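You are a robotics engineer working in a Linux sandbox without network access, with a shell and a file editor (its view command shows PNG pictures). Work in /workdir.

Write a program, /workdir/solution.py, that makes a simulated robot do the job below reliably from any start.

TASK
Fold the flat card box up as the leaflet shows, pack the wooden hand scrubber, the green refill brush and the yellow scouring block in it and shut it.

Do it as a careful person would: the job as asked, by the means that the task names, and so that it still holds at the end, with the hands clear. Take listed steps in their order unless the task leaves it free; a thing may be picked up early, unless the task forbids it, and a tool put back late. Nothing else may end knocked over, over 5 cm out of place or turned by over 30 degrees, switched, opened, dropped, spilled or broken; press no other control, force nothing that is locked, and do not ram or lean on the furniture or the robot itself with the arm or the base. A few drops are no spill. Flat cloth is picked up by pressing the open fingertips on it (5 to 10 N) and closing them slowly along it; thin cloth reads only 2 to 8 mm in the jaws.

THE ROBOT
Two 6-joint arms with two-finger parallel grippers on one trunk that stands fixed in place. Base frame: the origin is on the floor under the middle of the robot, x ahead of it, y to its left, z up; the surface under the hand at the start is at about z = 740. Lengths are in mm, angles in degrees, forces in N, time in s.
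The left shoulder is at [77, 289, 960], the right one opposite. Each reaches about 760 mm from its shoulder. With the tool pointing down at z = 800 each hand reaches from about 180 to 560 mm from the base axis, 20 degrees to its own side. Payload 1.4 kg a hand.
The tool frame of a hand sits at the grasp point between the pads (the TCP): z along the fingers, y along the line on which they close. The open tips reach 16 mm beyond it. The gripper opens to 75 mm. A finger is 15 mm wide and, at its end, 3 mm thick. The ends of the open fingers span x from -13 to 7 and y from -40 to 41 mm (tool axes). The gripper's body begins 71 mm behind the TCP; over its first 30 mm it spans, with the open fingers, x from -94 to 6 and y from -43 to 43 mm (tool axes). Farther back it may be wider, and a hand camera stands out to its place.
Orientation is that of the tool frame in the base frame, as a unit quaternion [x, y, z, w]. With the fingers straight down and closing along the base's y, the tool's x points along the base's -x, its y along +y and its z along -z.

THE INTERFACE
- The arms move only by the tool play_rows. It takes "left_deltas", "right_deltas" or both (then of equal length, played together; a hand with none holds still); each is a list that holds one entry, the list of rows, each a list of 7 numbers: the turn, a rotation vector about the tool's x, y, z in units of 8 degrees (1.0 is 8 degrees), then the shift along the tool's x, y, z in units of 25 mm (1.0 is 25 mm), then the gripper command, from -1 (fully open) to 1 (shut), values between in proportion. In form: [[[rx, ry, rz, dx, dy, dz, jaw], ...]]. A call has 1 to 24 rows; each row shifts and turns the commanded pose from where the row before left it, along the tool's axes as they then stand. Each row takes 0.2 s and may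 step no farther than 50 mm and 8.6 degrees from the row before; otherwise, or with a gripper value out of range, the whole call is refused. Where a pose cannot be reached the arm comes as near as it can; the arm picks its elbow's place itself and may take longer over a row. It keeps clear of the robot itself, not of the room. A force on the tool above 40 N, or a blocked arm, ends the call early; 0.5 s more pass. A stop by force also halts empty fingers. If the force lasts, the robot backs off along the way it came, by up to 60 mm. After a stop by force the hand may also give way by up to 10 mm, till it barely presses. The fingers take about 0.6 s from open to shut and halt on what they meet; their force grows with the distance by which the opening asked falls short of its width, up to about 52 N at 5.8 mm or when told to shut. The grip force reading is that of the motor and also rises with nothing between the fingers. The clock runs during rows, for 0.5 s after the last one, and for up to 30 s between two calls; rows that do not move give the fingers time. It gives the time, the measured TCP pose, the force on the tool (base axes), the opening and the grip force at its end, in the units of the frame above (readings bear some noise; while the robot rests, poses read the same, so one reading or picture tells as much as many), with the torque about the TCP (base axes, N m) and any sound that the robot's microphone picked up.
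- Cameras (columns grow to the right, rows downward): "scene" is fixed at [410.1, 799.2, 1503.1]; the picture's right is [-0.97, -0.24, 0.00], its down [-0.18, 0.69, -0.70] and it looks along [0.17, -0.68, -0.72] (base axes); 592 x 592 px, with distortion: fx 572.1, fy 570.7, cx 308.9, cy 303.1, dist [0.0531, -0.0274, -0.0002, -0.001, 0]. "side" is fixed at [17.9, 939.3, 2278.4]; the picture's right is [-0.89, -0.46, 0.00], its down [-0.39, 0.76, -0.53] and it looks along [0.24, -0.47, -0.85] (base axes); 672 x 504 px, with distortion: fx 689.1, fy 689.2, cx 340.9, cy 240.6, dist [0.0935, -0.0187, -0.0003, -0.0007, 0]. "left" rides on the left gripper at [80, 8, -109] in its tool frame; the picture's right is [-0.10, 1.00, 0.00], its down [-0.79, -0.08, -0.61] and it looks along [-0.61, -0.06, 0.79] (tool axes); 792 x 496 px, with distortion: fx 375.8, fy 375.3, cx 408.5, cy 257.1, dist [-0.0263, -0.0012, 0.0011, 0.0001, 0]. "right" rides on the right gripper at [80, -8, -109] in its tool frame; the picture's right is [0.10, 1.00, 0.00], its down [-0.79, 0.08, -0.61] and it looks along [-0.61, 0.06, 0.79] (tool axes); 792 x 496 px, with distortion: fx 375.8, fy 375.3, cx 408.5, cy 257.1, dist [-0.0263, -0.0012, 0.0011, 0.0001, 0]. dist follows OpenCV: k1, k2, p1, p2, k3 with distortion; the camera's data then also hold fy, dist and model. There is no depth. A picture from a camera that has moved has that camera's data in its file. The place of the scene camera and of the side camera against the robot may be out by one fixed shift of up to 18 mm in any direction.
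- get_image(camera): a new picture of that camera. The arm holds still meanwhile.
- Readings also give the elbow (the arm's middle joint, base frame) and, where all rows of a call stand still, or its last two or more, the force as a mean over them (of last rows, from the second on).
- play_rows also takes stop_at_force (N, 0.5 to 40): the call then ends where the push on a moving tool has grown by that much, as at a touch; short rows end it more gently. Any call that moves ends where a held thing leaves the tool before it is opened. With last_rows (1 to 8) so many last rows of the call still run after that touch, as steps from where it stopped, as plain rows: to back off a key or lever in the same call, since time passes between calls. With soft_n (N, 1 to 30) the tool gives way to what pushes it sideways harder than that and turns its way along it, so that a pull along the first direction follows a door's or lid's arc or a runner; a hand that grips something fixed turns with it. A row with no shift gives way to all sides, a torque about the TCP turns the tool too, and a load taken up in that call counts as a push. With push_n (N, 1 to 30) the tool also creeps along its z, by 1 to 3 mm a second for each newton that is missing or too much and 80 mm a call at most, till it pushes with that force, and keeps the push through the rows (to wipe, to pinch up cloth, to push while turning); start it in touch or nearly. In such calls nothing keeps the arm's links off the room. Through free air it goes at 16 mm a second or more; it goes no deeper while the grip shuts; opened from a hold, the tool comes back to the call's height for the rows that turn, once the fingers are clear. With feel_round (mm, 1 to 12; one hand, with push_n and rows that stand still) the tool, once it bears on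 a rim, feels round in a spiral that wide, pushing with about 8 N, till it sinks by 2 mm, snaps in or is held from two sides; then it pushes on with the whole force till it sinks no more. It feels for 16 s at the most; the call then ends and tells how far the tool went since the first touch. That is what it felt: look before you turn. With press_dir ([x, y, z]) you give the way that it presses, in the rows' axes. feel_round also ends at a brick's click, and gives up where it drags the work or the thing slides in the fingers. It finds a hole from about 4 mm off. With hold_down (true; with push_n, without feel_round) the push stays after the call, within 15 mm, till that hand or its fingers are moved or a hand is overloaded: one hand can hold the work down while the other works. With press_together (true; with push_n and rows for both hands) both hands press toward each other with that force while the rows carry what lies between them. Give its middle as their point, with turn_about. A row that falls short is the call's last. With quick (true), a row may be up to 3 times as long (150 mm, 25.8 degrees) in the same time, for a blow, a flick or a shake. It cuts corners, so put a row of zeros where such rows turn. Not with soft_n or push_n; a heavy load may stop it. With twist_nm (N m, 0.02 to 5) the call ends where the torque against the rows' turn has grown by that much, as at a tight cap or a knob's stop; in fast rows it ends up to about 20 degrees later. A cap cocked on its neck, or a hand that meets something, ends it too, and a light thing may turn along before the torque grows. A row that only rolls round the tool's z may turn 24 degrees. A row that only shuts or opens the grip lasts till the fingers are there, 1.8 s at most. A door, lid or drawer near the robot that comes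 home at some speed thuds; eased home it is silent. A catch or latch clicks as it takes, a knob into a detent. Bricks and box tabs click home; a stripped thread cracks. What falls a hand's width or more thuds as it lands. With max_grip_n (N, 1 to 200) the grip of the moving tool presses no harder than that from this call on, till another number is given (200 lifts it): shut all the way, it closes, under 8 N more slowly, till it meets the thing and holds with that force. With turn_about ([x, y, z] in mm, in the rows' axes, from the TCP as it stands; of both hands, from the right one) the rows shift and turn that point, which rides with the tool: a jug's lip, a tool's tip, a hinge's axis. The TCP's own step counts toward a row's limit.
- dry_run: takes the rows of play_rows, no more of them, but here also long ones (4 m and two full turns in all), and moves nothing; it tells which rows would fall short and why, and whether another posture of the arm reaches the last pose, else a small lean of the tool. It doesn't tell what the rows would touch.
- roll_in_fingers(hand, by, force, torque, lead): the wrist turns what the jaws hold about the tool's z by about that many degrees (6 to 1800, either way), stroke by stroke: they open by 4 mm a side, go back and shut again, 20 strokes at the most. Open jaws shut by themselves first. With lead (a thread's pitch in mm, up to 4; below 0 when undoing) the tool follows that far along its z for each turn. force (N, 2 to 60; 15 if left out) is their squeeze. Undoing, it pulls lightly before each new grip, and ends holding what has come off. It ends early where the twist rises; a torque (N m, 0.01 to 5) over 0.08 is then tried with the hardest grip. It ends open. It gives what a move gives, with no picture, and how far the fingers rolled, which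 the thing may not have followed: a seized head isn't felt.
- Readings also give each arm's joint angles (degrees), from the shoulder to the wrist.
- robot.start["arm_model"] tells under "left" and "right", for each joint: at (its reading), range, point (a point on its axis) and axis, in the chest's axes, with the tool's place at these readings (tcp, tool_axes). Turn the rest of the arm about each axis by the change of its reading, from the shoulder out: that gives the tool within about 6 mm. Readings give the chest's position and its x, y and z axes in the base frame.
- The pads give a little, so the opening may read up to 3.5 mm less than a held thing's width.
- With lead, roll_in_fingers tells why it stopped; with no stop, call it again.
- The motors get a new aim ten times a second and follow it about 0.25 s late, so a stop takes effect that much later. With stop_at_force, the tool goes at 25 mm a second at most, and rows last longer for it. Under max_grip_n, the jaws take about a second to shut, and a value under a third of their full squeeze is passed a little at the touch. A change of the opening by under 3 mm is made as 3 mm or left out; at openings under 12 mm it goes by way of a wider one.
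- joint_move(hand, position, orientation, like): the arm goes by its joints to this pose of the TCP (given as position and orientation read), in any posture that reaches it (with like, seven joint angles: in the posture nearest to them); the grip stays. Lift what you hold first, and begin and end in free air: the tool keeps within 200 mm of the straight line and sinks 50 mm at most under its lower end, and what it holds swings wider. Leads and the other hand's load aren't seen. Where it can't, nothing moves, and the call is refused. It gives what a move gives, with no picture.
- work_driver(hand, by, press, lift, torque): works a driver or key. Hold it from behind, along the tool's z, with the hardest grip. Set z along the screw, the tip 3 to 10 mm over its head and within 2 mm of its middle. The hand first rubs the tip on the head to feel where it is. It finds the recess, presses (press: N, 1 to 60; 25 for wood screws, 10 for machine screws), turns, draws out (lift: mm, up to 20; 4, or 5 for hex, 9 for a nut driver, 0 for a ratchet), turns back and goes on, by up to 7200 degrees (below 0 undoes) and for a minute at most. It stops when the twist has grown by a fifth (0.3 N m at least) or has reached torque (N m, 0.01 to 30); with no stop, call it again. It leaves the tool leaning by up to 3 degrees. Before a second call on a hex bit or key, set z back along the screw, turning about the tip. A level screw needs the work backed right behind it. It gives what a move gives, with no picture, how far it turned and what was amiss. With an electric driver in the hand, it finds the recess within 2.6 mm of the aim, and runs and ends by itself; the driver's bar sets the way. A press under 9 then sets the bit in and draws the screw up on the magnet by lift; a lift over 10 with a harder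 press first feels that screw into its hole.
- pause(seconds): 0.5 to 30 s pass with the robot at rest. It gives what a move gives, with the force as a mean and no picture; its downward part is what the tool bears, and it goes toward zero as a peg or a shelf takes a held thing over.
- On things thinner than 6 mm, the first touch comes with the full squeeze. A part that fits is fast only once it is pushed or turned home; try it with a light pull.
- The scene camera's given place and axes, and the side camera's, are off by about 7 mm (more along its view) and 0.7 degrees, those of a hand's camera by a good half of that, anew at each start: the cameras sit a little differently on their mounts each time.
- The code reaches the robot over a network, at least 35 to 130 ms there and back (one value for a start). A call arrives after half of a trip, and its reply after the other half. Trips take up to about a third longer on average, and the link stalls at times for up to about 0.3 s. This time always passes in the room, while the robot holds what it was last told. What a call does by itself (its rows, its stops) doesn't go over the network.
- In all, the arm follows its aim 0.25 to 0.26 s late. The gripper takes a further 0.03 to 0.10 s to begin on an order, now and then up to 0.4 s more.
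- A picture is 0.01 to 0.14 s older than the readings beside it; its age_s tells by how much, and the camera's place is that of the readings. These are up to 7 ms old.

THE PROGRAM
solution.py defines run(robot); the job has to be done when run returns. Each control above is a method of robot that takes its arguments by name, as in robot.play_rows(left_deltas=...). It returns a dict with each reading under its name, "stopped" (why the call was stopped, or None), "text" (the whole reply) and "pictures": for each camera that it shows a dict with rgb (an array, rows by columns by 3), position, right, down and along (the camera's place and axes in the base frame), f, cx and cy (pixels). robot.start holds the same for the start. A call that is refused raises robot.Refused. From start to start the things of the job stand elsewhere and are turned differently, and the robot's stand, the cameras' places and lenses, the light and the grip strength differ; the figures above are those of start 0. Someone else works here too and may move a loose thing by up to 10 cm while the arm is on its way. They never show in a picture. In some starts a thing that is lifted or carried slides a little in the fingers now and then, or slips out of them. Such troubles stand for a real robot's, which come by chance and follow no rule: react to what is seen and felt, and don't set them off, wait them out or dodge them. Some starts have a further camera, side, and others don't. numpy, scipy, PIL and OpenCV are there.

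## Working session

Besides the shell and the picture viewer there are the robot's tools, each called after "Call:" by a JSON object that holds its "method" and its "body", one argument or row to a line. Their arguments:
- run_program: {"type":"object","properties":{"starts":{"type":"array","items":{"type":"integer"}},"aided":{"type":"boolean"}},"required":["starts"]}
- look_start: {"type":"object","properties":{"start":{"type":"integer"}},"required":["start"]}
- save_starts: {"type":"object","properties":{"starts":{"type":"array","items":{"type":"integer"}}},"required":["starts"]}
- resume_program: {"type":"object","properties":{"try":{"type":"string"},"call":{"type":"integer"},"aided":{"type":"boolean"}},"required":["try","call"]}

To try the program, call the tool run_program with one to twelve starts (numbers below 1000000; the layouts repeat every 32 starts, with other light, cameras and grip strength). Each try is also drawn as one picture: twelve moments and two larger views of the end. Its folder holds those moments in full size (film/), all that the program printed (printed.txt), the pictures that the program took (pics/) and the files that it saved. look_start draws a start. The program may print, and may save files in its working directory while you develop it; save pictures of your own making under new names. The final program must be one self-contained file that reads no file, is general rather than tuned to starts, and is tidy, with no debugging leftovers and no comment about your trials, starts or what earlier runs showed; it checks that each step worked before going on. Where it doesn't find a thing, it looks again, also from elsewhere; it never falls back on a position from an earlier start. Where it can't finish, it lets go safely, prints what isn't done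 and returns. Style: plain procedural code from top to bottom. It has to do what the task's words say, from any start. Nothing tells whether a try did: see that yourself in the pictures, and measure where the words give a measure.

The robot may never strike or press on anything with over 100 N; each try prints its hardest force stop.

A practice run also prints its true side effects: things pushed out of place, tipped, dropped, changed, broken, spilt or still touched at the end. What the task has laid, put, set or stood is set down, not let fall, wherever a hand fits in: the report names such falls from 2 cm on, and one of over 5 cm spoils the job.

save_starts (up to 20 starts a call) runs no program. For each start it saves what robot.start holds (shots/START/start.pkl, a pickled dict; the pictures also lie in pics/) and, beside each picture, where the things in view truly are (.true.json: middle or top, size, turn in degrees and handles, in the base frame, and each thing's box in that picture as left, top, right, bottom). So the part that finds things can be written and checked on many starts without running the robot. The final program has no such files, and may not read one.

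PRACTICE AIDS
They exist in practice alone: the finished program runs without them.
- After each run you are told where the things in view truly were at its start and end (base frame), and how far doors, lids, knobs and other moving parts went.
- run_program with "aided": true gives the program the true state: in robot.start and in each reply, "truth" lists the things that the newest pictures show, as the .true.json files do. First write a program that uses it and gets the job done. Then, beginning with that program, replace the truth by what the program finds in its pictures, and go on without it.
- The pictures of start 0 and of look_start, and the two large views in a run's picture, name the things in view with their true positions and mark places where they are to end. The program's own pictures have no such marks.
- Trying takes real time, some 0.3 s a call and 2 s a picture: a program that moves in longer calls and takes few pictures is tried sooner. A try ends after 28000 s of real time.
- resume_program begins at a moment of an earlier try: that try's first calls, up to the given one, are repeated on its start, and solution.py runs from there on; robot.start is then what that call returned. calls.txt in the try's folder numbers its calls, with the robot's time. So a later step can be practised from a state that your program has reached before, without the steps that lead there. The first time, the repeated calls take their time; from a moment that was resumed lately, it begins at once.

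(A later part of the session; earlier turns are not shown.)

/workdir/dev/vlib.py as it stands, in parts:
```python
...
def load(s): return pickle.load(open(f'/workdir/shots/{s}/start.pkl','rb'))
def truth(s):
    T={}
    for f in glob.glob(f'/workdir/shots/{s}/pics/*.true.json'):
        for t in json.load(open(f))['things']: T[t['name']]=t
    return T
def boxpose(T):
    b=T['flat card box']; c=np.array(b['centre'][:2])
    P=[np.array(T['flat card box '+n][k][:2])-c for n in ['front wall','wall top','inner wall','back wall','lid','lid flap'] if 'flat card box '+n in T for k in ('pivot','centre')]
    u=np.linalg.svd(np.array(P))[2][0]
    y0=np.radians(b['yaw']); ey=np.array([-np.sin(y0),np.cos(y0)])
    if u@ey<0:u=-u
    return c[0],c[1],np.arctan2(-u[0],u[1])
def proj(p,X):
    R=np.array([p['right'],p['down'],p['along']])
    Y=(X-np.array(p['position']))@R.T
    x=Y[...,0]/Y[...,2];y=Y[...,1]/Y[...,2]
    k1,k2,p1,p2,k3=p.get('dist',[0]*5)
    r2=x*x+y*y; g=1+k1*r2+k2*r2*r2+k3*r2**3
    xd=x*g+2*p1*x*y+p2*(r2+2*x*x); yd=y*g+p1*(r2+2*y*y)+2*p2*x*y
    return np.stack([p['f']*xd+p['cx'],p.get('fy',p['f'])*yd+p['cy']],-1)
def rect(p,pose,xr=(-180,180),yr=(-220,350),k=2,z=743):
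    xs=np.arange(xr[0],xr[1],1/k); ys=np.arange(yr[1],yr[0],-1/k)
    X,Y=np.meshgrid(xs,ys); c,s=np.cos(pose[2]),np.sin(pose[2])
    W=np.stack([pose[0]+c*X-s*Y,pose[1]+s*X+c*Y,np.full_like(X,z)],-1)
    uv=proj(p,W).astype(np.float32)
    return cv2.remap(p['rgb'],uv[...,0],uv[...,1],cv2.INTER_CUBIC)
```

```bash
cd /workdir/dev; cat > blank0.py <<'E'
from vlib import *
from scipy.spatial.transform import Rotation as Rot
from scipy.ndimage import map_coordinates
half=[(0,-187.3),(36,-187.3),(36,-189.5),(70,-189.5),(70,-187.3),(93,-187.3),(94.5,-130),(97,-130),(97,-76.5),(99.5,-76.5),(99.5,-132),(140,-132),(147.5,-117),(147.5,-74),(150,-74),(150,74),(147.5,74),(147.5,117),(140,132),(99.5,132),(99.5,76.5),(97,76.5),(97,129),(92,132),(103,137),(115,147),(126,160),(133,172),(137,185),(137,248),(93,266),(93,272),(88,272),(77,317),(0,317)]
def samples(half,step=6,minlen=12):
    P=[];N=[]
    for sg in (1,-1):
        for a,b in zip(half[:-1],half[1:]):
            a=np.array(a,float);b=np.array(b,float);L=np.linalg.norm(b-a)
            if L<minlen: continue
            if abs(a[0]-b[0])<1 and 96<a[0]<101: continue
            t=(b-a)/L;n=np.array([t[1],-t[0]])
            for s in np.arange(3,L-2,step):
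                P.append((a+t*s)*[sg,1]);N.append(n*[sg,1])
    return np.array(P),np.array(N)
def toW(pose,P,z=743):
    c,s=np.cos(pose[2]),np.sin(pose[2])
    return np.stack([pose[0]+c*P[...,0]-s*P[...,1],pose[1]+s*P[...,0]+c*P[...,1],np.full(P.shape[:-1],z)],-1)
def moved(p,d,piv):
    R=Rot.from_rotvec(d[:3]).as_matrix(); q=dict(p)
    q['position']=piv+R@(np.array(p['position'])-piv)+d[3:]
    for k in('right','down','along'):q[k]=R@np.array(p[k])
    return q
def fit(p,pose,half=half,ranges=(30,20,12,8,5,3,3,2,2)):
    P,N=samples(half)
    im=p['rgb'].astype(np.float32); g=cv2.GaussianBlur(im[...,1],(0,0),0.7); lg=np.log(g+5)
    for rg in ranges:
        ts=np.arange(-rg-2,rg+2.01,0.25)
        uv=proj(p,toW(pose,P[:,None]+N[:,None]*ts[None,:,None]))
        ok=((uv>2)&(uv<np.array(g.shape[::-1])-3)).all((1,2))
        v=map_coordinates(g,[uv[...,1],uv[...,0]],order=1,mode='nearest')
        d=v[:,:-8]-v[:,8:]; d[v[:,8:]<40]=0
        k=d.argmax(1); ok&=(d.max(1)>15)&(v.min(1)>(30 if rg<10 else 0))
        w=np.clip(d-0.6*d.max(1,keepdims=True),0,None)*(np.abs(np.arange(d.shape[1])[None]-k[:,None])<8)
        t=(w*ts[4:-4]).sum(1)/(w.sum(1)+1e-9)
        obs=proj(p,toW(pose,P+N*t[:,None]))[ok]
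        W=toW(pose,P)[ok]; T=np.stack([-N[:,1],N[:,0]],1)
        tv=proj(p,toW(pose,P+T))[ok]-proj(p,W); nv=np.stack([-tv[:,1],tv[:,0]],1); nv/=np.linalg.norm(nv,axis=1,keepdims=True)
        piv=W.mean(0)
        from scipy.optimize import least_squares
        r=least_squares(lambda x:np.r_[((proj(moved(p,x,piv),W)-obs)*nv).sum(1),x[:3]*(100 if rg>10 else 5),x[3:]*0.02],np.zeros(6),loss='cauchy',f_scale=max(rg/5,.5),x_scale=[.01]*3+[1]*3)
        p=moved(p,r.x,piv)
    return p,np.median(np.abs(r.fun[:-6])),ok.sum()
if __name__=='__main__':
    log=pickle.load(open('../runs/003_start1/log.pkl','rb')); pose=boxpose(truth(1))
    ims=[]
    for h,pc,Rc,r,g in log:
        p=g['pictures'][h]; q,res,n=fit(p,pose)
        R0=np.array([p[k] for k in('right','down','along')]).T;R1=np.array([q[k] for k in('right','down','along')]).T
        D=R1@np.linalg.inv(R0); tcp=np.array(r[h+'_position'])
        Rt=Rot.from_quat(r[h+'_orientation']).as_matrix()
        rv=np.degrees(Rot.from_matrix(D).as_rotvec())
        print(r[h+'_joint angles'],n,round(res,2),'rot',rv.round(1),'tool',(Rt.T@rv).round(1),'dtcp',(q['position']+D@(tcp-p['position'])-tcp).round(1))
        im=rect(q,pose,k=3).astype(float); im[im[...,1]<45]=np.nan; ims.append(im)
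    m=np.nanmedian(np.array(ims,dtype=np.float32),0); m=np.nan_to_num(m).astype(np.uint8); np.save('/tmp/avg.npy',m)
    m=m.copy()
    for x,y in half: cv2.circle(m,(int((x+180)*3),int((350-y)*3)),2,(255,0,0),-1)
    cv2.imwrite('/tmp/a.png',m[...,::-1])
E
python3 blank0.py 2>&1 | grep -v Warn
```

```text
  m=np.nanmedian(np.array(ims,dtype=np.float32),0); m=np.nan_to_num(m).astype(np.uint8); np.save('/tmp/avg.npy',m)
[32.6, 36.4, 0.0, 74.0, 69.8, 89.4, 33.0] 104 0.15 rot [ 0.1  0.9 -0.4] tool [-0.1  0.9  0.4] dtcp [-2.   3.6  6.6]
[32.7, 39.2, 0.0, 79.7, 61.7, 89.5, 33.0] 83 0.13 rot [ 0.2  0.9 -0.4] tool [-0.2  0.9  0.4] dtcp [-2.7  3.2  7. ]
[32.7, 43.6, 0.0, 84.1, 52.8, 89.5, 33.1] 59 0.16 rot [ 0.3  0.7 -0.3] tool [-0.4  0.7  0.3] dtcp [-2.9  2.3  6.6]
[32.6, 41.6, 0.0, 81.5, 58.1, 89.5, 33.0] 80 0.16 rot [ 0.1  0.7 -0.4] tool [-0.1  0.7  0.4] dtcp [-1.7  2.3  4.8]
[29.3, 49.6, 0.0, 62.9, 65.7, 89.6, 30.3] 96 0.32 rot [0.9 0.5 0.4] tool [-0.9  0.5 -0.4] dtcp [-0.2 -4.1  4.2]
[32.1, 41.6, 0.0, 79.5, 61.5, 89.6, 31.5] 82 0.13 rot [ 0.4  1.1 -0.3] tool [-0.4  1.1  0.3] dtcp [-2.   5.2  5.9]
[26.7, 36.0, 0.0, 88.7, 57.3, 89.7, 28.0] 89 0.23 rot [0.9 0.7 0.4] tool [-0.9  0.7 -0.4] dtcp [-1.7 -2.7  4.9]
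[32.1, 38.4, 0.0, 81.6, 58.5, 89.7, 31.1] 86 0.16 rot [ 0.   0.5 -0.3] tool [-0.   0.6  0.3] dtcp [-0.4  4.1  6.7]
[35.8, 40.4, 0.0, 78.8, 60.2, 89.7, -0.9] 106 0.41 rot [-0.8  0.9 -0.6] tool [1.1 0.3 0.6] dtcp [2.1 9.6 4. ]
[39.4, 40.3, 0.0, 81.5, 59.5, 89.7, -37.3] 98 0.15 rot [ 0.1 -0.1  1. ] tool [-0.1  0.  -1. ] dtcp [-2.7  9.3  5.5]
[30.0, 36.4, 0.0, 88.1, 57.1, 89.7, 66.6] 127 0.38 rot [ 0.8  0.6 -0.2] tool [-1.   0.   0.2] dtcp [-2.1 -3.8  4.8]
[28.8, 58.7, 0.0, 52.0, 84.4, 81.5, 30.0] 80 0.28 rot [ 1.  -0.9  0.6] tool [-0.8 -0.9 -0.9] dtcp [ 2.  -4.5  3.2]
[37.9, 23.7, 0.0, 107.5, 32.7, 102.8, 34.8] 79 0.24 rot [1.  1.  0.5] tool [-1.1  1.1 -0.1] dtcp [-3.3 -0.6  2.3]
[24.0, 30.3, 0.0, 100.1, 37.7, 70.3, 27.1] 74 0.14 rot [ 0.6  0.6 -0.3] tool [-0.6  0.6  0. ] dtcp [-0.7  6.4  5.2]
[12.9, 29.0, 0.0, 99.8, 51.2, 88.2, 13.6] 100 0.24 rot [0.6 0.4 0.6] tool [-0.6  0.4 -0.7] dtcp [-3.5 -5.8  6.4]
[12.3, 29.1, 0.0, 97.9, 53.4, 89.3, 12.5] 98 0.21 rot [0.9 0.4 0.6] tool [-0.9  0.4 -0.7] dtcp [-4.5 -7.   7.5]
[12.3, 29.1, 0.0, 97.9, 53.4, 89.3, 12.5] 98 0.23 rot [0.9 0.4 0.7] tool [-0.9  0.4 -0.7] dtcp [-4.6 -7.   7.4]
```

View /tmp/a.png

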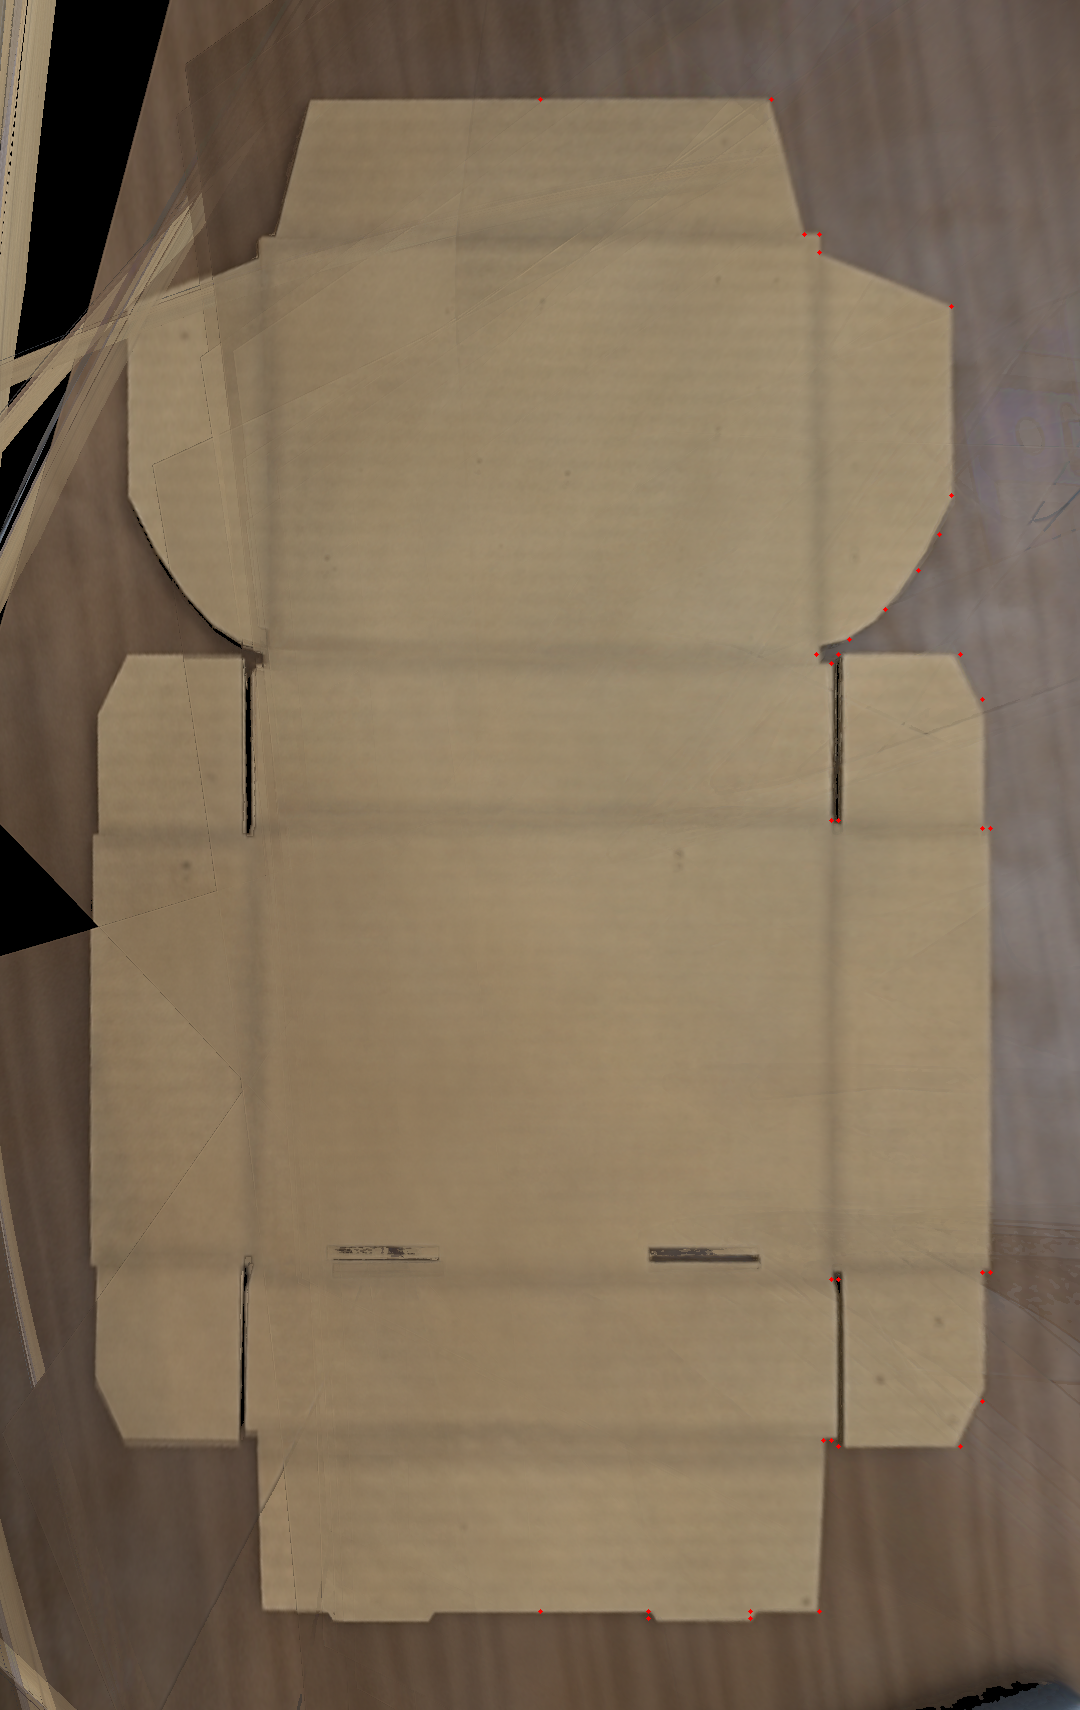

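```bash
cd /workdir/dev; cat > kin0.py <<'E'
from vlib import *
from scipy.spatial.transform import Rotation as Rot
import blank0
J=[0,1,3,4,5,6]
def model(st,h):
    m=st['arm_model'][h]; c=np.array(st['chest position'])
    return dict(at=np.array(m['at'])[J],pt=np.array(m['point'])[J]+c,ax=np.array(m['axis'])[J],tcp=np.array(m['tcp'])+c,R=np.array(m['tool_axes']).T)
def fk(m,q):
    R=np.eye(3);t=np.zeros(3);A=[];P=[]
    for i in range(6):
        a=m['ax'][i]/np.linalg.norm(m['ax'][i])
        A.append(R@a);P.append(R@m['pt'][i]+t)
        Ri=Rot.from_rotvec(a*np.radians(q[i]-m['at'][i])).as_matrix()
        t=t+R@(m['pt'][i]-Ri@m['pt'][i]);R=R@Ri
    p=R@m['tcp']+t;A=np.array(A);P=np.array(P)
    return p,R@m['R'],np.vstack([np.cross(A,p-P).T,A.T]),P,A
def ik(m,p,R,q):
    q=np.array(q,float)
    for _ in range(20):
        p0,R0,Jm,_,_=fk(m,q)
        q+=np.degrees(np.linalg.solve(Jm,np.r_[p-p0,Rot.from_matrix(R@R0.T).as_rotvec()]))
    return q
if __name__=='__main__':
    np.set_printoptions(suppress=True,linewidth=200)
    st=load(1);m=model(st,'left')
    for h in('left','right'):
        for s in (0,1,2):
            p,R,_,P,A=fk(model(load(s),h),[0,0,90,90,90,0]); print(h,p.round(1),R.round(3).ravel(),P.round(1).ravel(),A.round(2).ravel())
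    log=pickle.load(open('../runs/003_start1/log.pkl','rb'))
    for h,pc,Rc,r,g in log:
        q=np.array(r[h+'_joint angles'])[J]
        p,R,Jm,_,_=fk(m,q); qc=ik(m,pc,Rc,q)
        qm=ik(m,np.array(r[h+'_position']),Rot.from_quat(r[h+'_orientation']).as_matrix(),q)
        Jm[:3]/=1000
        tau=Jm.T@np.r_[r[h+'_wrist_force'],r[h+'_wrist_torque']]
        print((p-r[h+'_position']).round(1),(qc-qm).round(2),tau.round(2))
E
python3 kin0.py
```

```text
left [ 280.9  299.9 1043.7] [-1. -0.  0. -0.  1. -0. -0. -0. -1.] [  59.9  299.9  919.1   79.9  299.9  960.    79.9  299.9 1224.   324.9  299.9 1284.   364.4  299.9 1210.   324.9  299.9 1174.7] [ 0.  0. -1. -0.  1.  0. -0.  1. -0. -0.  1.  0.  1.  0.  0. -0.  0.  1.]
left [ 280.9  300.  1043.8] [-1. -0.  0. -0.  1. -0. -0. -0. -1.] [  60.   300.   919.2   80.   299.9  960.1   80.   300.  1224.1  324.9  300.  1284.1  364.5  300.  1210.1  324.9  300.1 1174.8] [ 0.  0. -1. -0.  1.  0. -0.  1.  0. -0.  1. -0.  1.  0.  0. -0.  0.  1.]
left [ 280.9  300.1 1043.8] [-1.  0. -0. -0.  1.  0.  0.  0. -1.] [  59.9  300.1  919.1   79.9  300.1  960.    79.9  300.1 1224.1  324.9  300.1 1284.   364.4  300.1 1210.   324.9  300.1 1174.7] [ 0.  0. -1. -0.  1.  0. -0.  1. -0. -0.  1. -0.  1.  0. -0.  0. -0.  1.]
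right [ 280.9 -300.1 1043.7] [-1. -0. -0. -0.  1.  0.  0.  0. -1.] [  59.9 -300.1  919.1   79.9 -300.1  960.    79.9 -300.1 1224.   325.  -300.1 1284.   364.4 -300.1 1210.   324.9 -300.1 1174.7] [ 0.  0.  1.  0.  1.  0.  0.  1.  0.  0.  1. -0. -1.  0. -0. -0.  0. -1.]
right [ 281.  -300.  1043.8] [-1. -0.  0. -0.  1. -0. -0. -0. -1.] [  60.  -300.   919.2   80.  -300.   960.1   79.9 -300.  1224.1  325.  -300.  1284.1  364.5 -300.  1210.2  325.  -300.  1174.8] [ 0.  0.  1. -0.  1.  0. -0.  1. -0. -0.  1.  0. -1. -0. -0.  0. -0. -1.]
right [ 280.9 -300.  1043.7] [-1.  0. -0. -0.  1. -0.  0. -0. -1.] [  59.9 -299.9  919.1   79.9 -299.9  960.    79.9 -299.9 1224.   324.9 -299.8 1284.   364.4 -299.9 1210.   324.9 -299.9 1174.7] [ 0.  0.  1.  0.  1.  0.  0.  1.  0.  0.  1. -0. -1.  0.  0. -0. -0. -1.]
[ 0.2 -0.1  0.4] [-0.33  0.88 -0.81 -0.37  0.6  -0.67] [ 0.21  1.01  1.79  1.16 -0.03 -0.03]
[ 0.  -0.4 -0. ] [-0.35  0.67  0.89 -2.17  0.53 -0.8 ] [-0.1  -0.24 -0.27 -0.08 -0.08  0.03]
[-0.  -0.  -0.2] [-0.39  0.48  1.38 -2.31  0.57 -0.73] [ 0.08 -0.23  0.07  0.27 -0.14  0.06]
[0.1 0.2 0.4] [-0.36 -1.82 -0.85  1.49  0.49 -0.69] [ 0.04  0.48  0.09 -0.24 -0.03  0.07]
[-0.2  0.1 -0.3] [-0.24  1.02 -1.18  1.98  0.41 -1.28] [ 0.07  1.1   1.73  1.21 -0.05 -0.1 ]
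[-0.  -0.2  0.2] [ 0.23 -1.87  1.26 -2.07  0.45  0.81] [ 0.24 -0.56 -1.31 -0.96 -0.06  0.05]
[-0.5  0.2 -0.2] [-0.36 -1.5   0.91 -1.3   0.33 -1.73] [-0.26 -0.39 -1.61 -1.31 -0.08  0.19]
[-0.  -0.1  0.4] [ 0.22  1.32 -0.87  0.97  0.34  1.13] [ 0.32  0.66  1.54  1.09 -0.01 -0.12]
[-0.2  0.3  0. ] [ 0.3   1.12 -1.02  0.59  0.27 -2.98] [-0.3   0.24  1.22  1.04  0.09  0.02]
[-0.5 -0.  -0.2] [ 0.47 -1.37  0.73 -0.62  0.25 -2.85] [ 0.13 -0.06 -1.49 -1.39 -0.05 -0.14]
[0.3 0.3 0.4] [-0.38 -1.73  1.06 -0.94  0.26  3.15] [-0.01 -0.62 -1.74 -1.24 -0.17  0.2 ]
[-0.1 -0.   0. ] [ 0.    1.57 -1.84  2.88 -0.98 -2.55] [ 0.35  0.9   1.45  1.06  0.11 -0.04]
[-0.4  0.4 -0.2] [ 0.5  -1.47  1.39 -3.9   2.32  0.79] [ 0.35 -0.18 -1.06 -0.77 -0.17  0.06]
[-0.1  0.   0.1] [-0.35  1.25 -1.58  1.74 -3.2  -1.34] [ 0.39  0.53  1.54  1.01 -0.06 -0.04]
[ 0.3 -0.3  0.3] [-0.47 -1.29  0.41  0.83  1.78 -1.27] [ 0.05  0.03 -0.74 -0.73 -0.13  0.09]
[-0.2  0.2 -0.1] [-0.21  0.2  -0.01 -0.52  0.66 -0.44] [-0.01 -0.09  0.1   0.19 -0.08  0.05]
[-0.3  0.2 -0.1] [-0.21  0.18  0.02 -0.53  0.66 -0.43] [ 0.1  -0.15 -0.04  0.11 -0.15  0.07]
```

```bash
cd /workdir/dev; cat > arm.py <<'E'
import numpy as np, cv2, pickle
from scipy.spatial.transform import Rotation as Rot
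np.set_printoptions(suppress=True,linewidth=200,precision=2)
HANDS=('left','right')
DOWN=np.diag([-1.,1,-1])
JIDX=[0,1,3,4,5,6]
S={}

def rotv(v):
    return cv2.Rodrigues(np.asarray(v,float))[0]
def logm(R):
    return Rot.from_matrix(R).as_rotvec()
def rx(a): return rotv([np.radians(a),0,0])
def ry(a): return rotv([0,np.radians(a),0])
def rz(a): return rotv([0,0,np.radians(a)])

def load_arm(start,h):
    m=start['arm_model'][h]; c=np.array(start['chest position'])
    ax=np.array(m['axis'])[JIDX]
    return dict(at=np.array(m['at'])[JIDX],pt=np.array(m['point'])[JIDX]+c,ax=ax/np.linalg.norm(ax,axis=1,keepdims=True),tcp=np.array(m['tcp'])+c,
                R=Rot.from_matrix(np.array(m['tool_axes']).T).as_matrix(),lim=np.array(m['range'])[JIDX])
def fk(h,q):
    m=S[h]['arm']
    R=np.eye(3);t=np.zeros(3);A=np.zeros((6,3));P=np.zeros((6,3))
    for i in range(6):
        A[i]=R@m['ax'][i];P[i]=R@m['pt'][i]+t
        R=R@rotv(m['ax'][i]*np.radians(q[i]-m['at'][i]))
        t=P[i]-R@m['pt'][i]
    p=R@m['tcp']+t
    return p,R@m['R'],np.vstack([np.cross(A,p-P).T,A.T]),P
def ik(h,p,R,q):
    q=np.array(q,float); W=np.array([1,1,1,200,200,200.])
    for _ in range(60):
        p0,R0,J,_=fk(h,q)
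        e=np.r_[p-p0,logm(R@R0.T)]*W
        if np.abs(e).max()<0.02: return q
        J=J*W[:,None]
        d=np.degrees(np.linalg.solve(J.T@J+np.eye(6)*4,J.T@e))
        q+=d/max(1,np.abs(d).max()/15)
    return None
def read(r):
    S['r']=r
    for h in HANDS:
        q=np.array(r[h+'_joint angles'])[JIDX]
        p0,R0,J,_=fk(h,q)
        e=np.r_[np.array(r[h+'_position'])-p0,logm(Rot.from_quat(r[h+'_orientation']).as_matrix()@R0.T)]
        A=np.vstack([J*np.radians(1)/np.array([.1,.1,.1,.001,.001,.001])[:,None],np.eye(6)/0.035])
        S[h]['q']=q+np.linalg.lstsq(A,np.r_[e/np.array([.1,.1,.1,.001,.001,.001]),np.zeros(6)],rcond=None)[0]
def init(robot):
    S['robot']=robot
    for h in HANDS: S[h]=dict(arm=load_arm(robot.start,h),jaw=-1.)
    read(robot.start)
    for h in HANDS: S[h]['qc']=S[h]['q'].copy()
def send(paths,jaws=None,**kw):
    """paths: hand -> list of joint commands, one a row"""
    n=len(next(iter(paths.values())))
    for a in range(0,n,24):
        args={}
        for h,path in paths.items():
            p0,R0=fk(h,S[h]['qc'])[:2]; rows=[]
            for i in range(a,min(n,a+24)):
                p,R=fk(h,path[i])[:2]
                if jaws and h in jaws: S[h]['jaw']=float(jaws[h][i])
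                rows.append([*map(float,np.degrees(logm(R0.T@R))/8),*map(float,R0.T@(p-p0)/25),S[h]['jaw']])
                p0,R0=p,R; S[h]['qc']=np.array(path[i])
            args[h+'_deltas']=[rows]
        r=S['robot'].play_rows(**args,**kw); read(r)
        if r['stopped']: print('STOP',r['stopped']); break
    return r
E
cat > e2.py <<'E'
def run(robot):
    init(robot); log=[]
    q0={'left':np.array([15,25,92,63,90,15.]),'right':np.array([10,30,85,60,90,0.])}
    def go(dq,n):
        paths={h:[S[h]['qc']+(q0[h]+dq-S[h]['qc'])*(i+1)/n for i in range(n)] for h in HANDS}
        r=send(paths)
        log.append((r['t'],n,{h:(S[h]['qc'].copy(),S[h]['q'].copy(),r[h+'_wrist_force'],r[h+'_wrist_torque']) for h in HANDS}))
    go(0,12)
    for _ in range(6): go(0,1)
    for d in list(np.arange(0,5,.4))+list(np.arange(5,-5,-.4))+list(np.arange(-5,5.1,.8)): go(np.ones(6)*d*[1,1,1,1,1,1],1)
    for _ in range(6): go(5,1)
    for n in (3,8,20):
        for d in (-5,5):
            go(d,n); go(d,1); go(d,1); go(d,8)
    for j in range(6):
        for d in (-6,6,0):
            go(np.eye(6)[j]*d,6)
    pickle.dump(log,open('log.pkl','wb'))
E
cat > mk.sh <<'E'
#!/bin/bash
cd /workdir/dev; cat "$@" > ../solution.py; python3 -m py_compile ../solution.py
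E
chmod +x mk.sh; ./mk.sh arm.py e2.py
```

```text
(no output)
```

Call:
{"method": "run_program", "body": {
  "starts": [1,2]
}}

```text
start 1: the program crashed; ended at 54 s after 65 calls; force stops 0; side effects: none; picture: runs/004_start1/film.png
truly, at the start (base frame, mm): flat card box middle [381.0, 70.0, 741.0], turned -10.0 degrees; wooden hand scrubber middle [472.0, -235.0, 754.0], turned 102.0 degrees; flat card box inside top [382.0, 71.0, 743.0], turned -10.0 degrees; green refill brush middle [388.0, -244.0, 754.0], turned -82.0 degrees; yellow scouring block middle [304.0, -259.0, 754.0], turned 95.0 degrees; flat card box left side middle [260.0, 92.0, 741.0], turned to 0.0 degrees (shut 90.0, open 0.0); flat card box left front ear middle [242.0, -9.0, 741.0], turned to -0.0 degrees (shut 90.0, open 0.0); grey order tray middle [388.0, -247.0, 746.0], turned 98.0 degrees; flat card box front wall middle [363.0, -32.0, 741.0], turned to -0.0 degrees (shut 90.0, open 0.0); flat card box left back ear middle [279.0, 193.0, 741.0], turned to 0.0 degrees (shut 90.0, open 0.0); flat card box wall top middle [358.0, -61.0, 741.0], turned to -0.0 degrees (shut 90.0, open 0.0); flat card box inner wall middle [352.0, -90.0, 741.0], turned to 0.0 degrees (shut 90.0, open 0.0); flat card box back wall middle [400.0, 171.0, 741.0], turned to -0.0 degrees (shut 90.0, open 0.0); flat card box right side middle [503.0, 48.0, 741.0], turned to 0.0 degrees (shut 90.0, open 0.0); flat card box left lid wing middle [308.0, 291.0, 741.0], turned to 0.0 degrees (shut 90.0, open 0.0); flat card box right front ear middle [484.0, -53.0, 741.0], turned to -0.0 degrees (shut 90.0, open 0.0)
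truly, at the end (base frame, mm): flat card box middle [381.0, 70.0, 741.0], turned -10.0 degrees; wooden hand scrubber middle [472.0, -235.0, 754.0], turned 102.0 degrees; flat card box inside top [382.0, 71.0, 743.0], turned -10.0 degrees; green refill brush middle [388.0, -244.0, 754.0], turned -82.0 degrees; yellow scouring block middle [304.0, -259.0, 754.0], turned 95.0 degrees; grey order tray middle [388.0, -247.0, 746.0], turned 98.0 degrees; flat card box left back ear middle [279.0, 193.0, 741.0], turned to 0.0 degrees (shut 90.0, open 0.0); flat card box back wall middle [400.0, 171.0, 741.0], turned to -0.0 degrees (shut 90.0, open 0.0); flat card box left lid wing middle [308.0, 291.0, 741.0], turned to 0.0 degrees (shut 90.0, open 0.0); flat card box lid middle [417.0, 268.0, 741.0], turned to 0.0 degrees (shut 90.0, open 0.0); flat card box inner wall middle [352.0, -90.0, 741.0], turned to 0.0 degrees (shut 90.0, open 0.0); flat card box left side middle [260.0, 92.0, 741.0], turned to 0.0 degrees (shut 90.0, open 0.0); flat card box wall top middle [358.0, -61.0, 741.0], turned to -0.0 degrees (shut 90.0, open 0.0); flat card box lid flap middle [434.0, 360.0, 741.0], turned to 0.0 degrees (shut 90.0, open 0.0); flat card box front wall middle [363.0, -32.0, 741.0], turned to -0.0 degrees (shut 90.0, open 0.0); flat card box right front ear middle [484.0, -53.0, 741.0], turned to -0.0 degrees (shut 90.0, open 0.0)
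truly, parts that move: flat card box left side turns from 90 (shut) to 0 (open) degrees: 0 at the start, 0 to 0 on the way, 0 at the end; flat card box left front ear turns from 90 (shut) to 0 (open) degrees: -0 at the start, -0 to -0 on the way, -0 at the end; flat card box front wall turns from 90 (shut) to 0 (open) degrees: -0 at the start, -0 to -0 on the way, -0 at the end; flat card box left back ear turns from 90 (shut) to 0 (open) degrees: 0 at the start, 0 to 0 on the way, 0 at the end; flat card box wall top turns from 90 (shut) to 0 (open) degrees: -0 at the start, -0 to -0 on the way, -0 at the end; flat card box inner wall turns from 90 (shut) to 0 (open) degrees: 0 at the start, 0 to 0 on the way, 0 at the end; flat card box back wall turns from 90 (shut) to 0 (open) degrees: -0 at the start, -0 to -0 on the way, -0 at the end; flat card box right side turns from 90 (shut) to 0 (open) degrees: 0 at the start, 0 to 0 on the way, 0 at the end
Traceback (most recent call last):
  File "solution.py", line 83, in run
    go(d,n); go(d,1); go(d,1); go(d,8)
    ~~^^^^^
  File "solution.py", line 75, in go
    r=send(paths)
  File "solution.py", line 67, in send
    r=S['robot'].play_rows(**args,**kw); read(r)
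Refused: row 1 steps farther than a row can; nothing moved

start 2: the program crashed; ended at 59 s after 65 calls; force stops 0; side effects: none; picture: runs/004_start2/film.png
truly, at the start (base frame, mm): flat card box middle [436.0, 205.0, 741.0], turned -76.0 degrees; wooden hand scrubber middle [557.0, -82.0, 754.0], turned 180.0 degrees; flat card box inside top [437.0, 205.0, 743.0], turned -76.0 degrees; green refill brush middle [548.0, -166.0, 754.0], turned -4.0 degrees; yellow scouring block middle [545.0, -251.0, 754.0], turned 173.0 degrees; flat card box wall top middle [306.0, 173.0, 741.0], turned to -0.0 degrees (shut 90.0, open 0.0); flat card box inner wall middle [278.0, 166.0, 741.0], turned to 0.0 degrees (shut 90.0, open 0.0); flat card box front wall middle [335.0, 180.0, 741.0], turned to -0.0 degrees (shut 90.0, open 0.0); grey order tray middle [551.0, -167.0, 746.0], turned 176.0 degrees; flat card box right front ear middle [366.0, 61.0, 741.0], turned to -0.0 degrees (shut 90.0, open 0.0); flat card box left front ear middle [307.0, 300.0, 741.0], turned to -0.0 degrees (shut 90.0, open 0.0); flat card box right side middle [465.0, 85.0, 741.0], turned to 0.0 degrees (shut 90.0, open 0.0); flat card box left side middle [406.0, 325.0, 741.0], turned to 0.0 degrees (shut 90.0, open 0.0); flat card box back wall middle [536.0, 230.0, 741.0], turned to -0.0 degrees (shut 90.0, open 0.0); flat card box right back ear middle [565.0, 110.0, 741.0], turned to 0.0 degrees (shut 90.0, open 0.0); flat card box left back ear middle [506.0, 349.0, 741.0], turned to 0.0 degrees (shut 90.0, open 0.0)
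truly, at the end (base frame, mm): flat card box middle [436.0, 205.0, 741.0], turned -76.0 degrees; wooden hand scrubber middle [557.0, -82.0, 754.0], turned 180.0 degrees; flat card box inside top [437.0, 205.0, 743.0], turned -76.0 degrees; green refill brush middle [548.0, -166.0, 754.0], turned -4.0 degrees; yellow scouring block middle [545.0, -251.0, 754.0], turned 173.0 degrees; flat card box front wall middle [335.0, 180.0, 741.0], turned to -0.0 degrees (shut 90.0, open 0.0); flat card box wall top middle [306.0, 173.0, 741.0], turned to -0.0 degrees (shut 90.0, open 0.0); flat card box inner wall middle [278.0, 166.0, 741.0], turned to 0.0 degrees (shut 90.0, open 0.0); flat card box left front ear middle [307.0, 300.0, 741.0], turned to -0.0 degrees (shut 90.0, open 0.0); flat card box right front ear middle [366.0, 61.0, 741.0], turned to -0.0 degrees (shut 90.0, open 0.0); flat card box left side middle [406.0, 325.0, 741.0], turned to 0.0 degrees (shut 90.0, open 0.0); grey order tray middle [551.0, -167.0, 746.0], turned 176.0 degrees; flat card box right side middle [465.0, 85.0, 741.0], turned to 0.0 degrees (shut 90.0, open 0.0); flat card box back wall middle [536.0, 230.0, 741.0], turned to -0.0 degrees (shut 90.0, open 0.0); flat card box left back ear middle [506.0, 349.0, 741.0], turned to 0.0 degrees (shut 90.0, open 0.0); flat card box right back ear middle [565.0, 110.0, 741.0], turned to 0.0 degrees (shut 90.0, open 0.0)
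truly, parts that move: flat card box wall top turns from 90 (shut) to 0 (open) degrees: -0 at the start, -0 to -0 on the way, -0 at the end; flat card box inner wall turns from 90 (shut) to 0 (open) degrees: 0 at the start, 0 to 0 on the way, 0 at the end; flat card box front wall turns from 90 (shut) to 0 (open) degrees: -0 at the start, -0 to -0 on the way, -0 at the end; flat card box right front ear turns from 90 (shut) to 0 (open) degrees: -0 at the start, -0 to -0 on the way, -0 at the end; flat card box left front ear turns from 90 (shut) to 0 (open) degrees: -0 at the start, -0 to -0 on the way, -0 at the end; flat card box right side turns from 90 (shut) to 0 (open) degrees: 0 at the start, 0 to 0 on the way, 0 at the end; flat card box left side turns from 90 (shut) to 0 (open) degrees: 0 at the start, 0 to 0 on the way, 0 at the end; flat card box back wall turns from 90 (shut) to 0 (open) degrees: -0 at the start, -0 to -0 on the way, -0 at the end
Traceback (most recent call last):
  File "solution.py", line 83, in run
    go(d,n); go(d,1); go(d,1); go(d,8)
    ~~^^^^^
  File "solution.py", line 75, in go
    r=send(paths)
  File "solution.py", line 67, in send
    r=S['robot'].play_rows(**args,**kw); read(r)
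Refused: row 1 steps farther than a row can; nothing moved
```

```bash
cd /workdir/dev; python3 - <<'E'
s=open('arm.py').read()
s=s.replace('''    n=len(next(iter(paths.values())))
    for a in''','''    n=len(next(iter(paths.values())))
    full={h:[] for h in paths}; fj={h:[] for h in (jaws or {})}
    for i in range(n):
        k=1
        for h in paths:
            p0,R0=fk(h,paths[h][i-1] if i else S[h]['qc'])[:2]; p,R=fk(h,paths[h][i])[:2]
            k=max(k,int(np.ceil(np.linalg.norm(p-p0)/45)),int(np.ceil(np.degrees(np.linalg.norm(logm(R0.T@R)))/8)))
        for h in paths:
            q0=paths[h][i-1] if i else S[h]['qc']
            full[h]+=[q0+(paths[h][i]-q0)*(j+1)/k for j in range(k)]
            if h in fj: fj[h]+=[jaws[h][i]]*k
    paths,jaws=full,fj
    n=len(next(iter(paths.values())))
    for a in''')
open('arm.py','w').write(s)
E
./mk.sh arm.py e2.py
```

```text
(no output)
```

Call:
{"method": "run_program", "body": {
  "starts": [1]
}}

```text
start 1: the program ran to its end; ended at 128 s after 106 calls; force stops 0; side effects: none; picture: runs/005_start1/film.png
truly, at the start (base frame, mm): flat card box middle [381.0, 70.0, 741.0], turned -10.0 degrees; wooden hand scrubber middle [472.0, -235.0, 754.0], turned 102.0 degrees; flat card box inside top [382.0, 71.0, 743.0], turned -10.0 degrees; green refill brush middle [388.0, -244.0, 754.0], turned -82.0 degrees; yellow scouring block middle [304.0, -259.0, 754.0], turned 95.0 degrees; flat card box left side middle [260.0, 92.0, 741.0], turned to 0.0 degrees (shut 90.0, open 0.0); flat card box left front ear middle [242.0, -9.0, 741.0], turned to -0.0 degrees (shut 90.0, open 0.0); grey order tray middle [388.0, -247.0, 746.0], turned 98.0 degrees; flat card box front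 wall middle [363.0, -32.0, 741.0], turned to -0.0 degrees (shut 90.0, open 0.0); flat card box left back ear middle [279.0, 193.0, 741.0], turned to 0.0 degrees (shut 90.0, open 0.0); flat card box wall top middle [358.0, -61.0, 741.0], turned to -0.0 degrees (shut 90.0, open 0.0); flat card box inner wall middle [352.0, -90.0, 741.0], turned to 0.0 degrees (shut 90.0, open 0.0); flat card box back wall middle [400.0, 171.0, 741.0], turned to -0.0 degrees (shut 90.0, open 0.0); flat card box right side middle [503.0, 48.0, 741.0], turned to 0.0 degrees (shut 90.0, open 0.0); flat card box left lid wing middle [308.0, 291.0, 741.0], turned to 0.0 degrees (shut 90.0, open 0.0); flat card box right front ear middle [484.0, -53.0, 741.0], turned to -0.0 degrees (shut 90.0, open 0.0)
truly, at the end (base frame, mm): flat card box middle [381.0, 70.0, 741.0], turned -10.0 degrees; wooden hand scrubber middle [472.0, -235.0, 754.0], turned 102.0 degrees; flat card box inside top [382.0, 71.0, 743.0], turned -10.0 degrees; green refill brush middle [388.0, -244.0, 754.0], turned -82.0 degrees; yellow scouring block middle [304.0, -259.0, 754.0], turned 95.0 degrees; grey order tray middle [388.0, -247.0, 746.0], turned 98.0 degrees; flat card box back wall middle [400.0, 171.0, 741.0], turned to -0.0 degrees (shut 90.0, open 0.0); flat card box lid middle [417.0, 268.0, 741.0], turned to 0.0 degrees (shut 90.0, open 0.0); flat card box left back ear middle [279.0, 193.0, 741.0], turned to 0.0 degrees (shut 90.0, open 0.0); flat card box left lid wing middle [308.0, 291.0, 741.0], turned to 0.0 degrees (shut 90.0, open 0.0); flat card box right back ear middle [521.0, 149.0, 741.0], turned to 0.0 degrees (shut 90.0, open 0.0); flat card box inner wall middle [352.0, -90.0, 741.0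], turned to 0.0 degrees (shut 90.0, open 0.0); flat card box right lid wing middle [528.0, 251.0, 741.0], turned to 0.0 degrees (shut 90.0, open 0.0); flat card box left side middle [260.0, 92.0, 741.0], turned to 0.0 degrees (shut 90.0, open 0.0); flat card box lid flap middle [434.0, 360.0, 741.0], turned to 0.0 degrees (shut 90.0, open 0.0); flat card box wall top middle [358.0, -61.0, 741.0], turned to -0.0 degrees (shut 90.0, open 0.0)
truly, parts that move: flat card box left side turns from 90 (shut) to 0 (open) degrees: 0 at the start, 0 to 0 on the way, 0 at the end; flat card box left front ear turns from 90 (shut) to 0 (open) degrees: -0 at the start, -0 to -0 on the way, -0 at the end; flat card box front wall turns from 90 (shut) to 0 (open) degrees: -0 at the start, -0 to -0 on the way, -0 at the end; flat card box left back ear turns from 90 (shut) to 0 (open) degrees: 0 at the start, 0 to 0 on the way, 0 at the end; flat card box wall top turns from 90 (shut) to 0 (open) degrees: -0 at the start, -0 to -0 on the way, -0 at the end; flat card box inner wall turns from 90 (shut) to 0 (open) degrees: 0 at the start, 0 to 0 on the way, 0 at the end; flat card box back wall turns from 90 (shut) to 0 (open) degrees: -0 at the start, -0 to -0 on the way, -0 at the end; flat card box right side turns from 90 (shut) to 0 (open) degrees: 0 at the start, 0 to 0 on the way, 0 at the end
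```

```bash
cd /workdir/dev; python3 -c "import matplotlib" ; cat > plot.py <<'E'
import numpy as np,cv2
def plot(series,w=900,h=220,title='',xs=None):
    im=np.full((h,w,3),255,np.uint8); lo=min(np.nanmin(s) for s in series);hi=max(np.nanmax(s) for s in series)+1e-6
    cols=[(0,0,255),(255,0,0),(0,150,0),(0,150,200),(150,0,150),(0,0,0)]
    f=lambda v:int(h-10-(v-lo)/(hi-lo)*(h-20))
    cv2.line(im,(0,f(0)),(w,f(0)),(200,200,200))
    for s,c in zip(series,cols):
        P=np.array([(int(10+i/(len(s)-1)*(w-20)),f(v)) for i,v in enumerate(s)])
        cv2.polylines(im,[P],False,c,1,cv2.LINE_AA)
        for p in P: cv2.circle(im,tuple(map(int,p)),2,c,-1)
    cv2.putText(im,f'{title} [{lo:.2f},{hi:.2f}]',(5,14),0,.5,(0,0,0))
    return im
E
python3 -c "
import pickle;from plot import *
L=pickle.load(open('../runs/005_start1/log.pkl','rb'))
cols=[]
for h in('left','right'):
    c=np.array([l[2][h][0] for l in L]);q=np.array([l[2][h][1] for l in L])
    cols.append(np.vstack([plot([(c-q)[:,j],(c-c[0])[:,j]/3],title=h+str(j+1),h=190) for j in range(6)]))
cv2.imwrite('/tmp/a.png',np.hstack(cols))
"
```

```text
Traceback (most recent call last):
  File "<string>", line 1, in <module>
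    import matplotlib
ModuleNotFoundError: No module named 'matplotlib'
```

View /tmp/a.png

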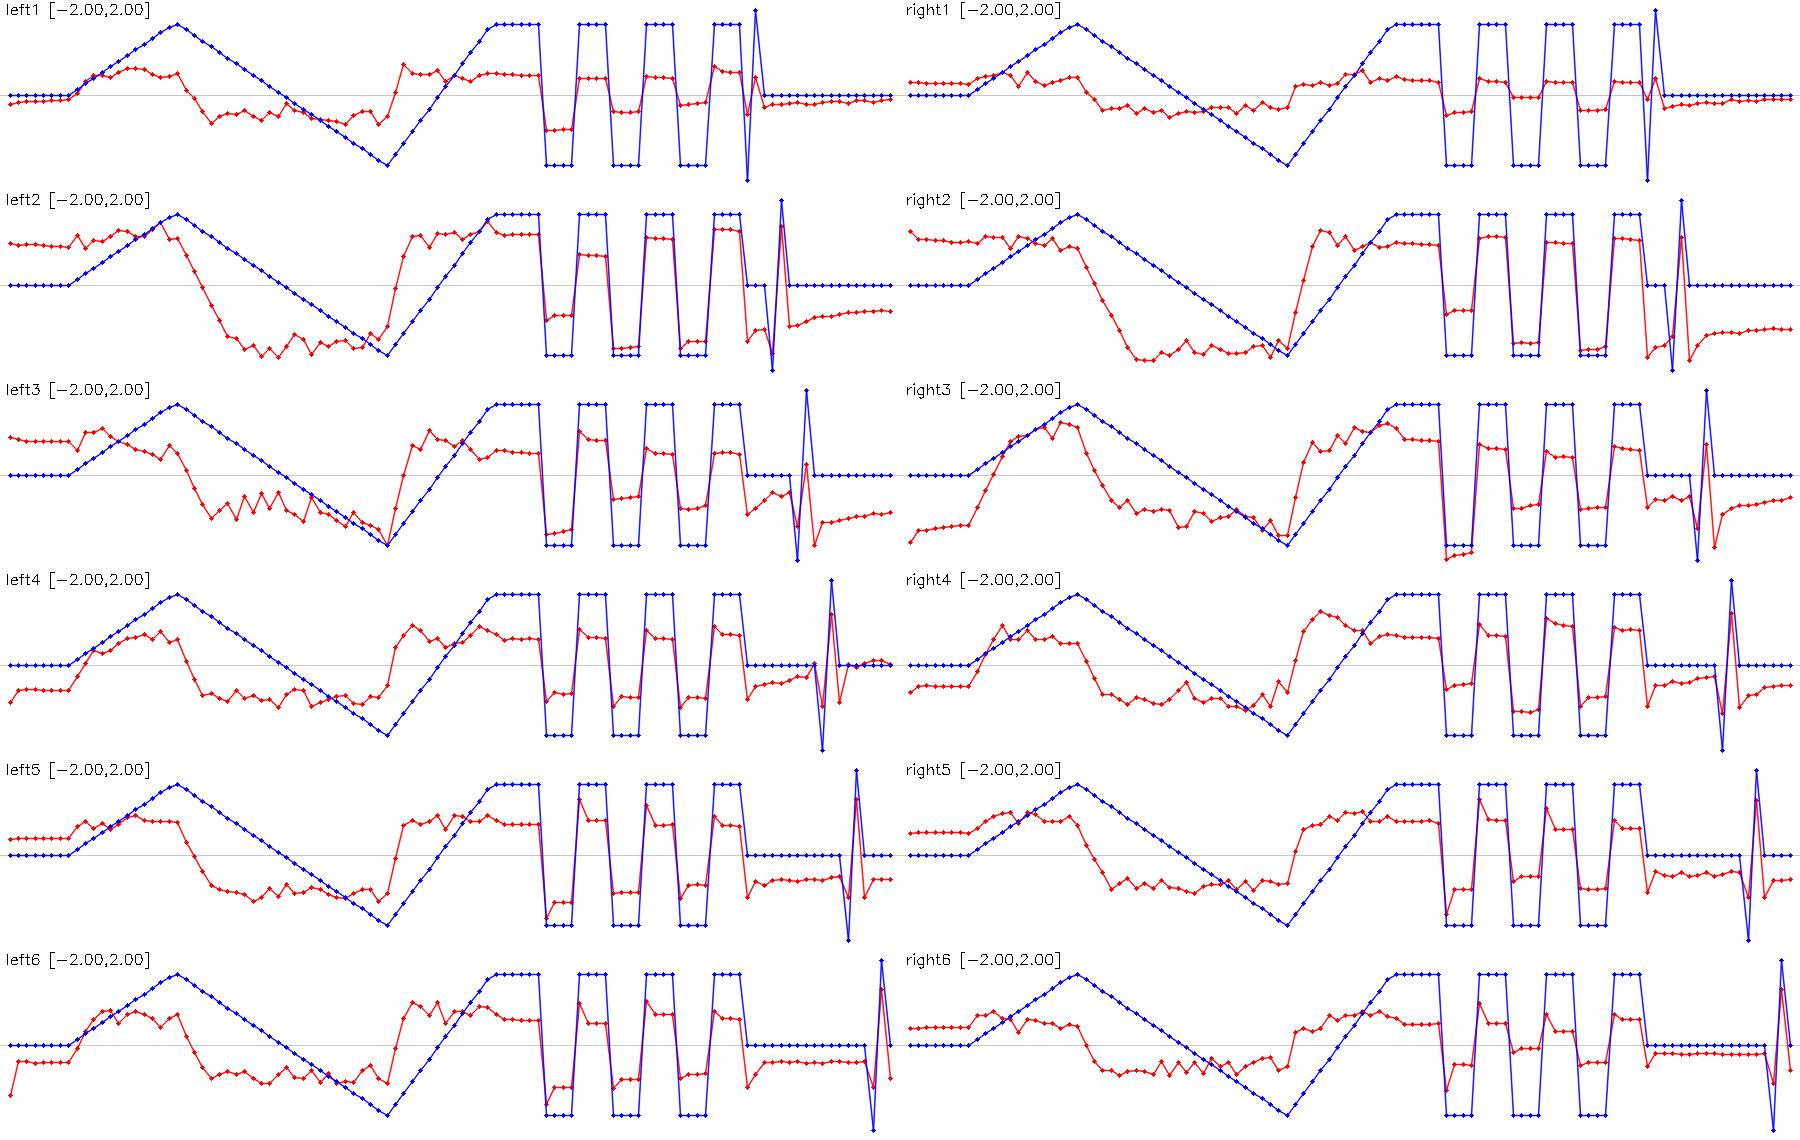

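```bash
cd /workdir/dev; cat >> arm.py <<'E'

BAND=np.array([.42,1.3,.9,.85,.85,.65])
KP=np.array([80,80,80,10,10,10.])*np.pi/180
def meas(h): return fk(h,S[h]['q'])[:2]
def jmove(goals,speed=5,jaw=None,tail=2):
    n=max(2,int(np.ceil(max(np.abs(q-S[h]['q']).max() for h,q in goals.items())/speed)))
    paths={}
    for h,q in goals.items():
        q0=S[h]['qc']; q1=q+BAND*np.clip((q-S[h]['q'])/0.3,-1,1)
        u=np.arange(1,n+1)/n
        paths[h]=[q0+(q1-q0)*t for t in u]+[q1]*tail
    return send(paths,{h:[j]*(n+tail) for h,j in jaw.items()} if jaw else None)
def solve(h,p,R):
    lim=S[h]['arm']['lim']; best=None
    for q0 in (S[h]['q'],[20,25,90,60,90,20],[20,25,90,60,90,100],[20,25,90,60,90,-100],[20,25,90,0,50,0],[20,25,90,0,130,0]):
        q=ik(h,np.array(p,float),R,q0)
        if q is None: continue
        q=(q+180)%360-180
        if (q>lim[:,0]+1).all() and (q<lim[:,1]-1).all(): return q
def frame(z,x):
    z=np.array(z,float);z/=np.linalg.norm(z);x=np.array(x,float);x-=z*(x@z);x/=np.linalg.norm(x)
    return np.array([x,np.cross(z,x),z]).T
def snap(cam):
    g=S['robot'].get_image(camera=cam); S['truth']={t['name']:t for t in g.get('truth',[])} if isinstance(g.get('truth',[]),list) else g['truth']
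    return g['pictures'][cam]
E
cat > e3.py <<'E'
def run(robot):
    init(robot); log=[]
    jmove({'left':solve('left',[365,150,950],DOWN)})
    jmove({'left':solve('left',[365,80,880],frame([0,-1,0],[-1,0,0]))})
    jmove({'right':solve('right',[380,-30,980],DOWN)})
    for x,jaw in (([-1,0,0],1),([-1,0,0],-1),([-1,0,1],1),([0,0,1],1),([0,0,1],-1),([-1,0,-.6],-1)):
        q=solve('left',[365,-20,880],frame([0,-1,0],x)); print(q)
        if q is None: continue
        jmove({'left':q},jaw={'left':jaw},tail=5)
        log.append((meas('left'),snap('right')))
    snap('left'); snap('side')
    print(S['truth'])
    pickle.dump(log,open('log.pkl','wb'))
E
./mk.sh arm.py e3.py
```

```text
(no output)
```

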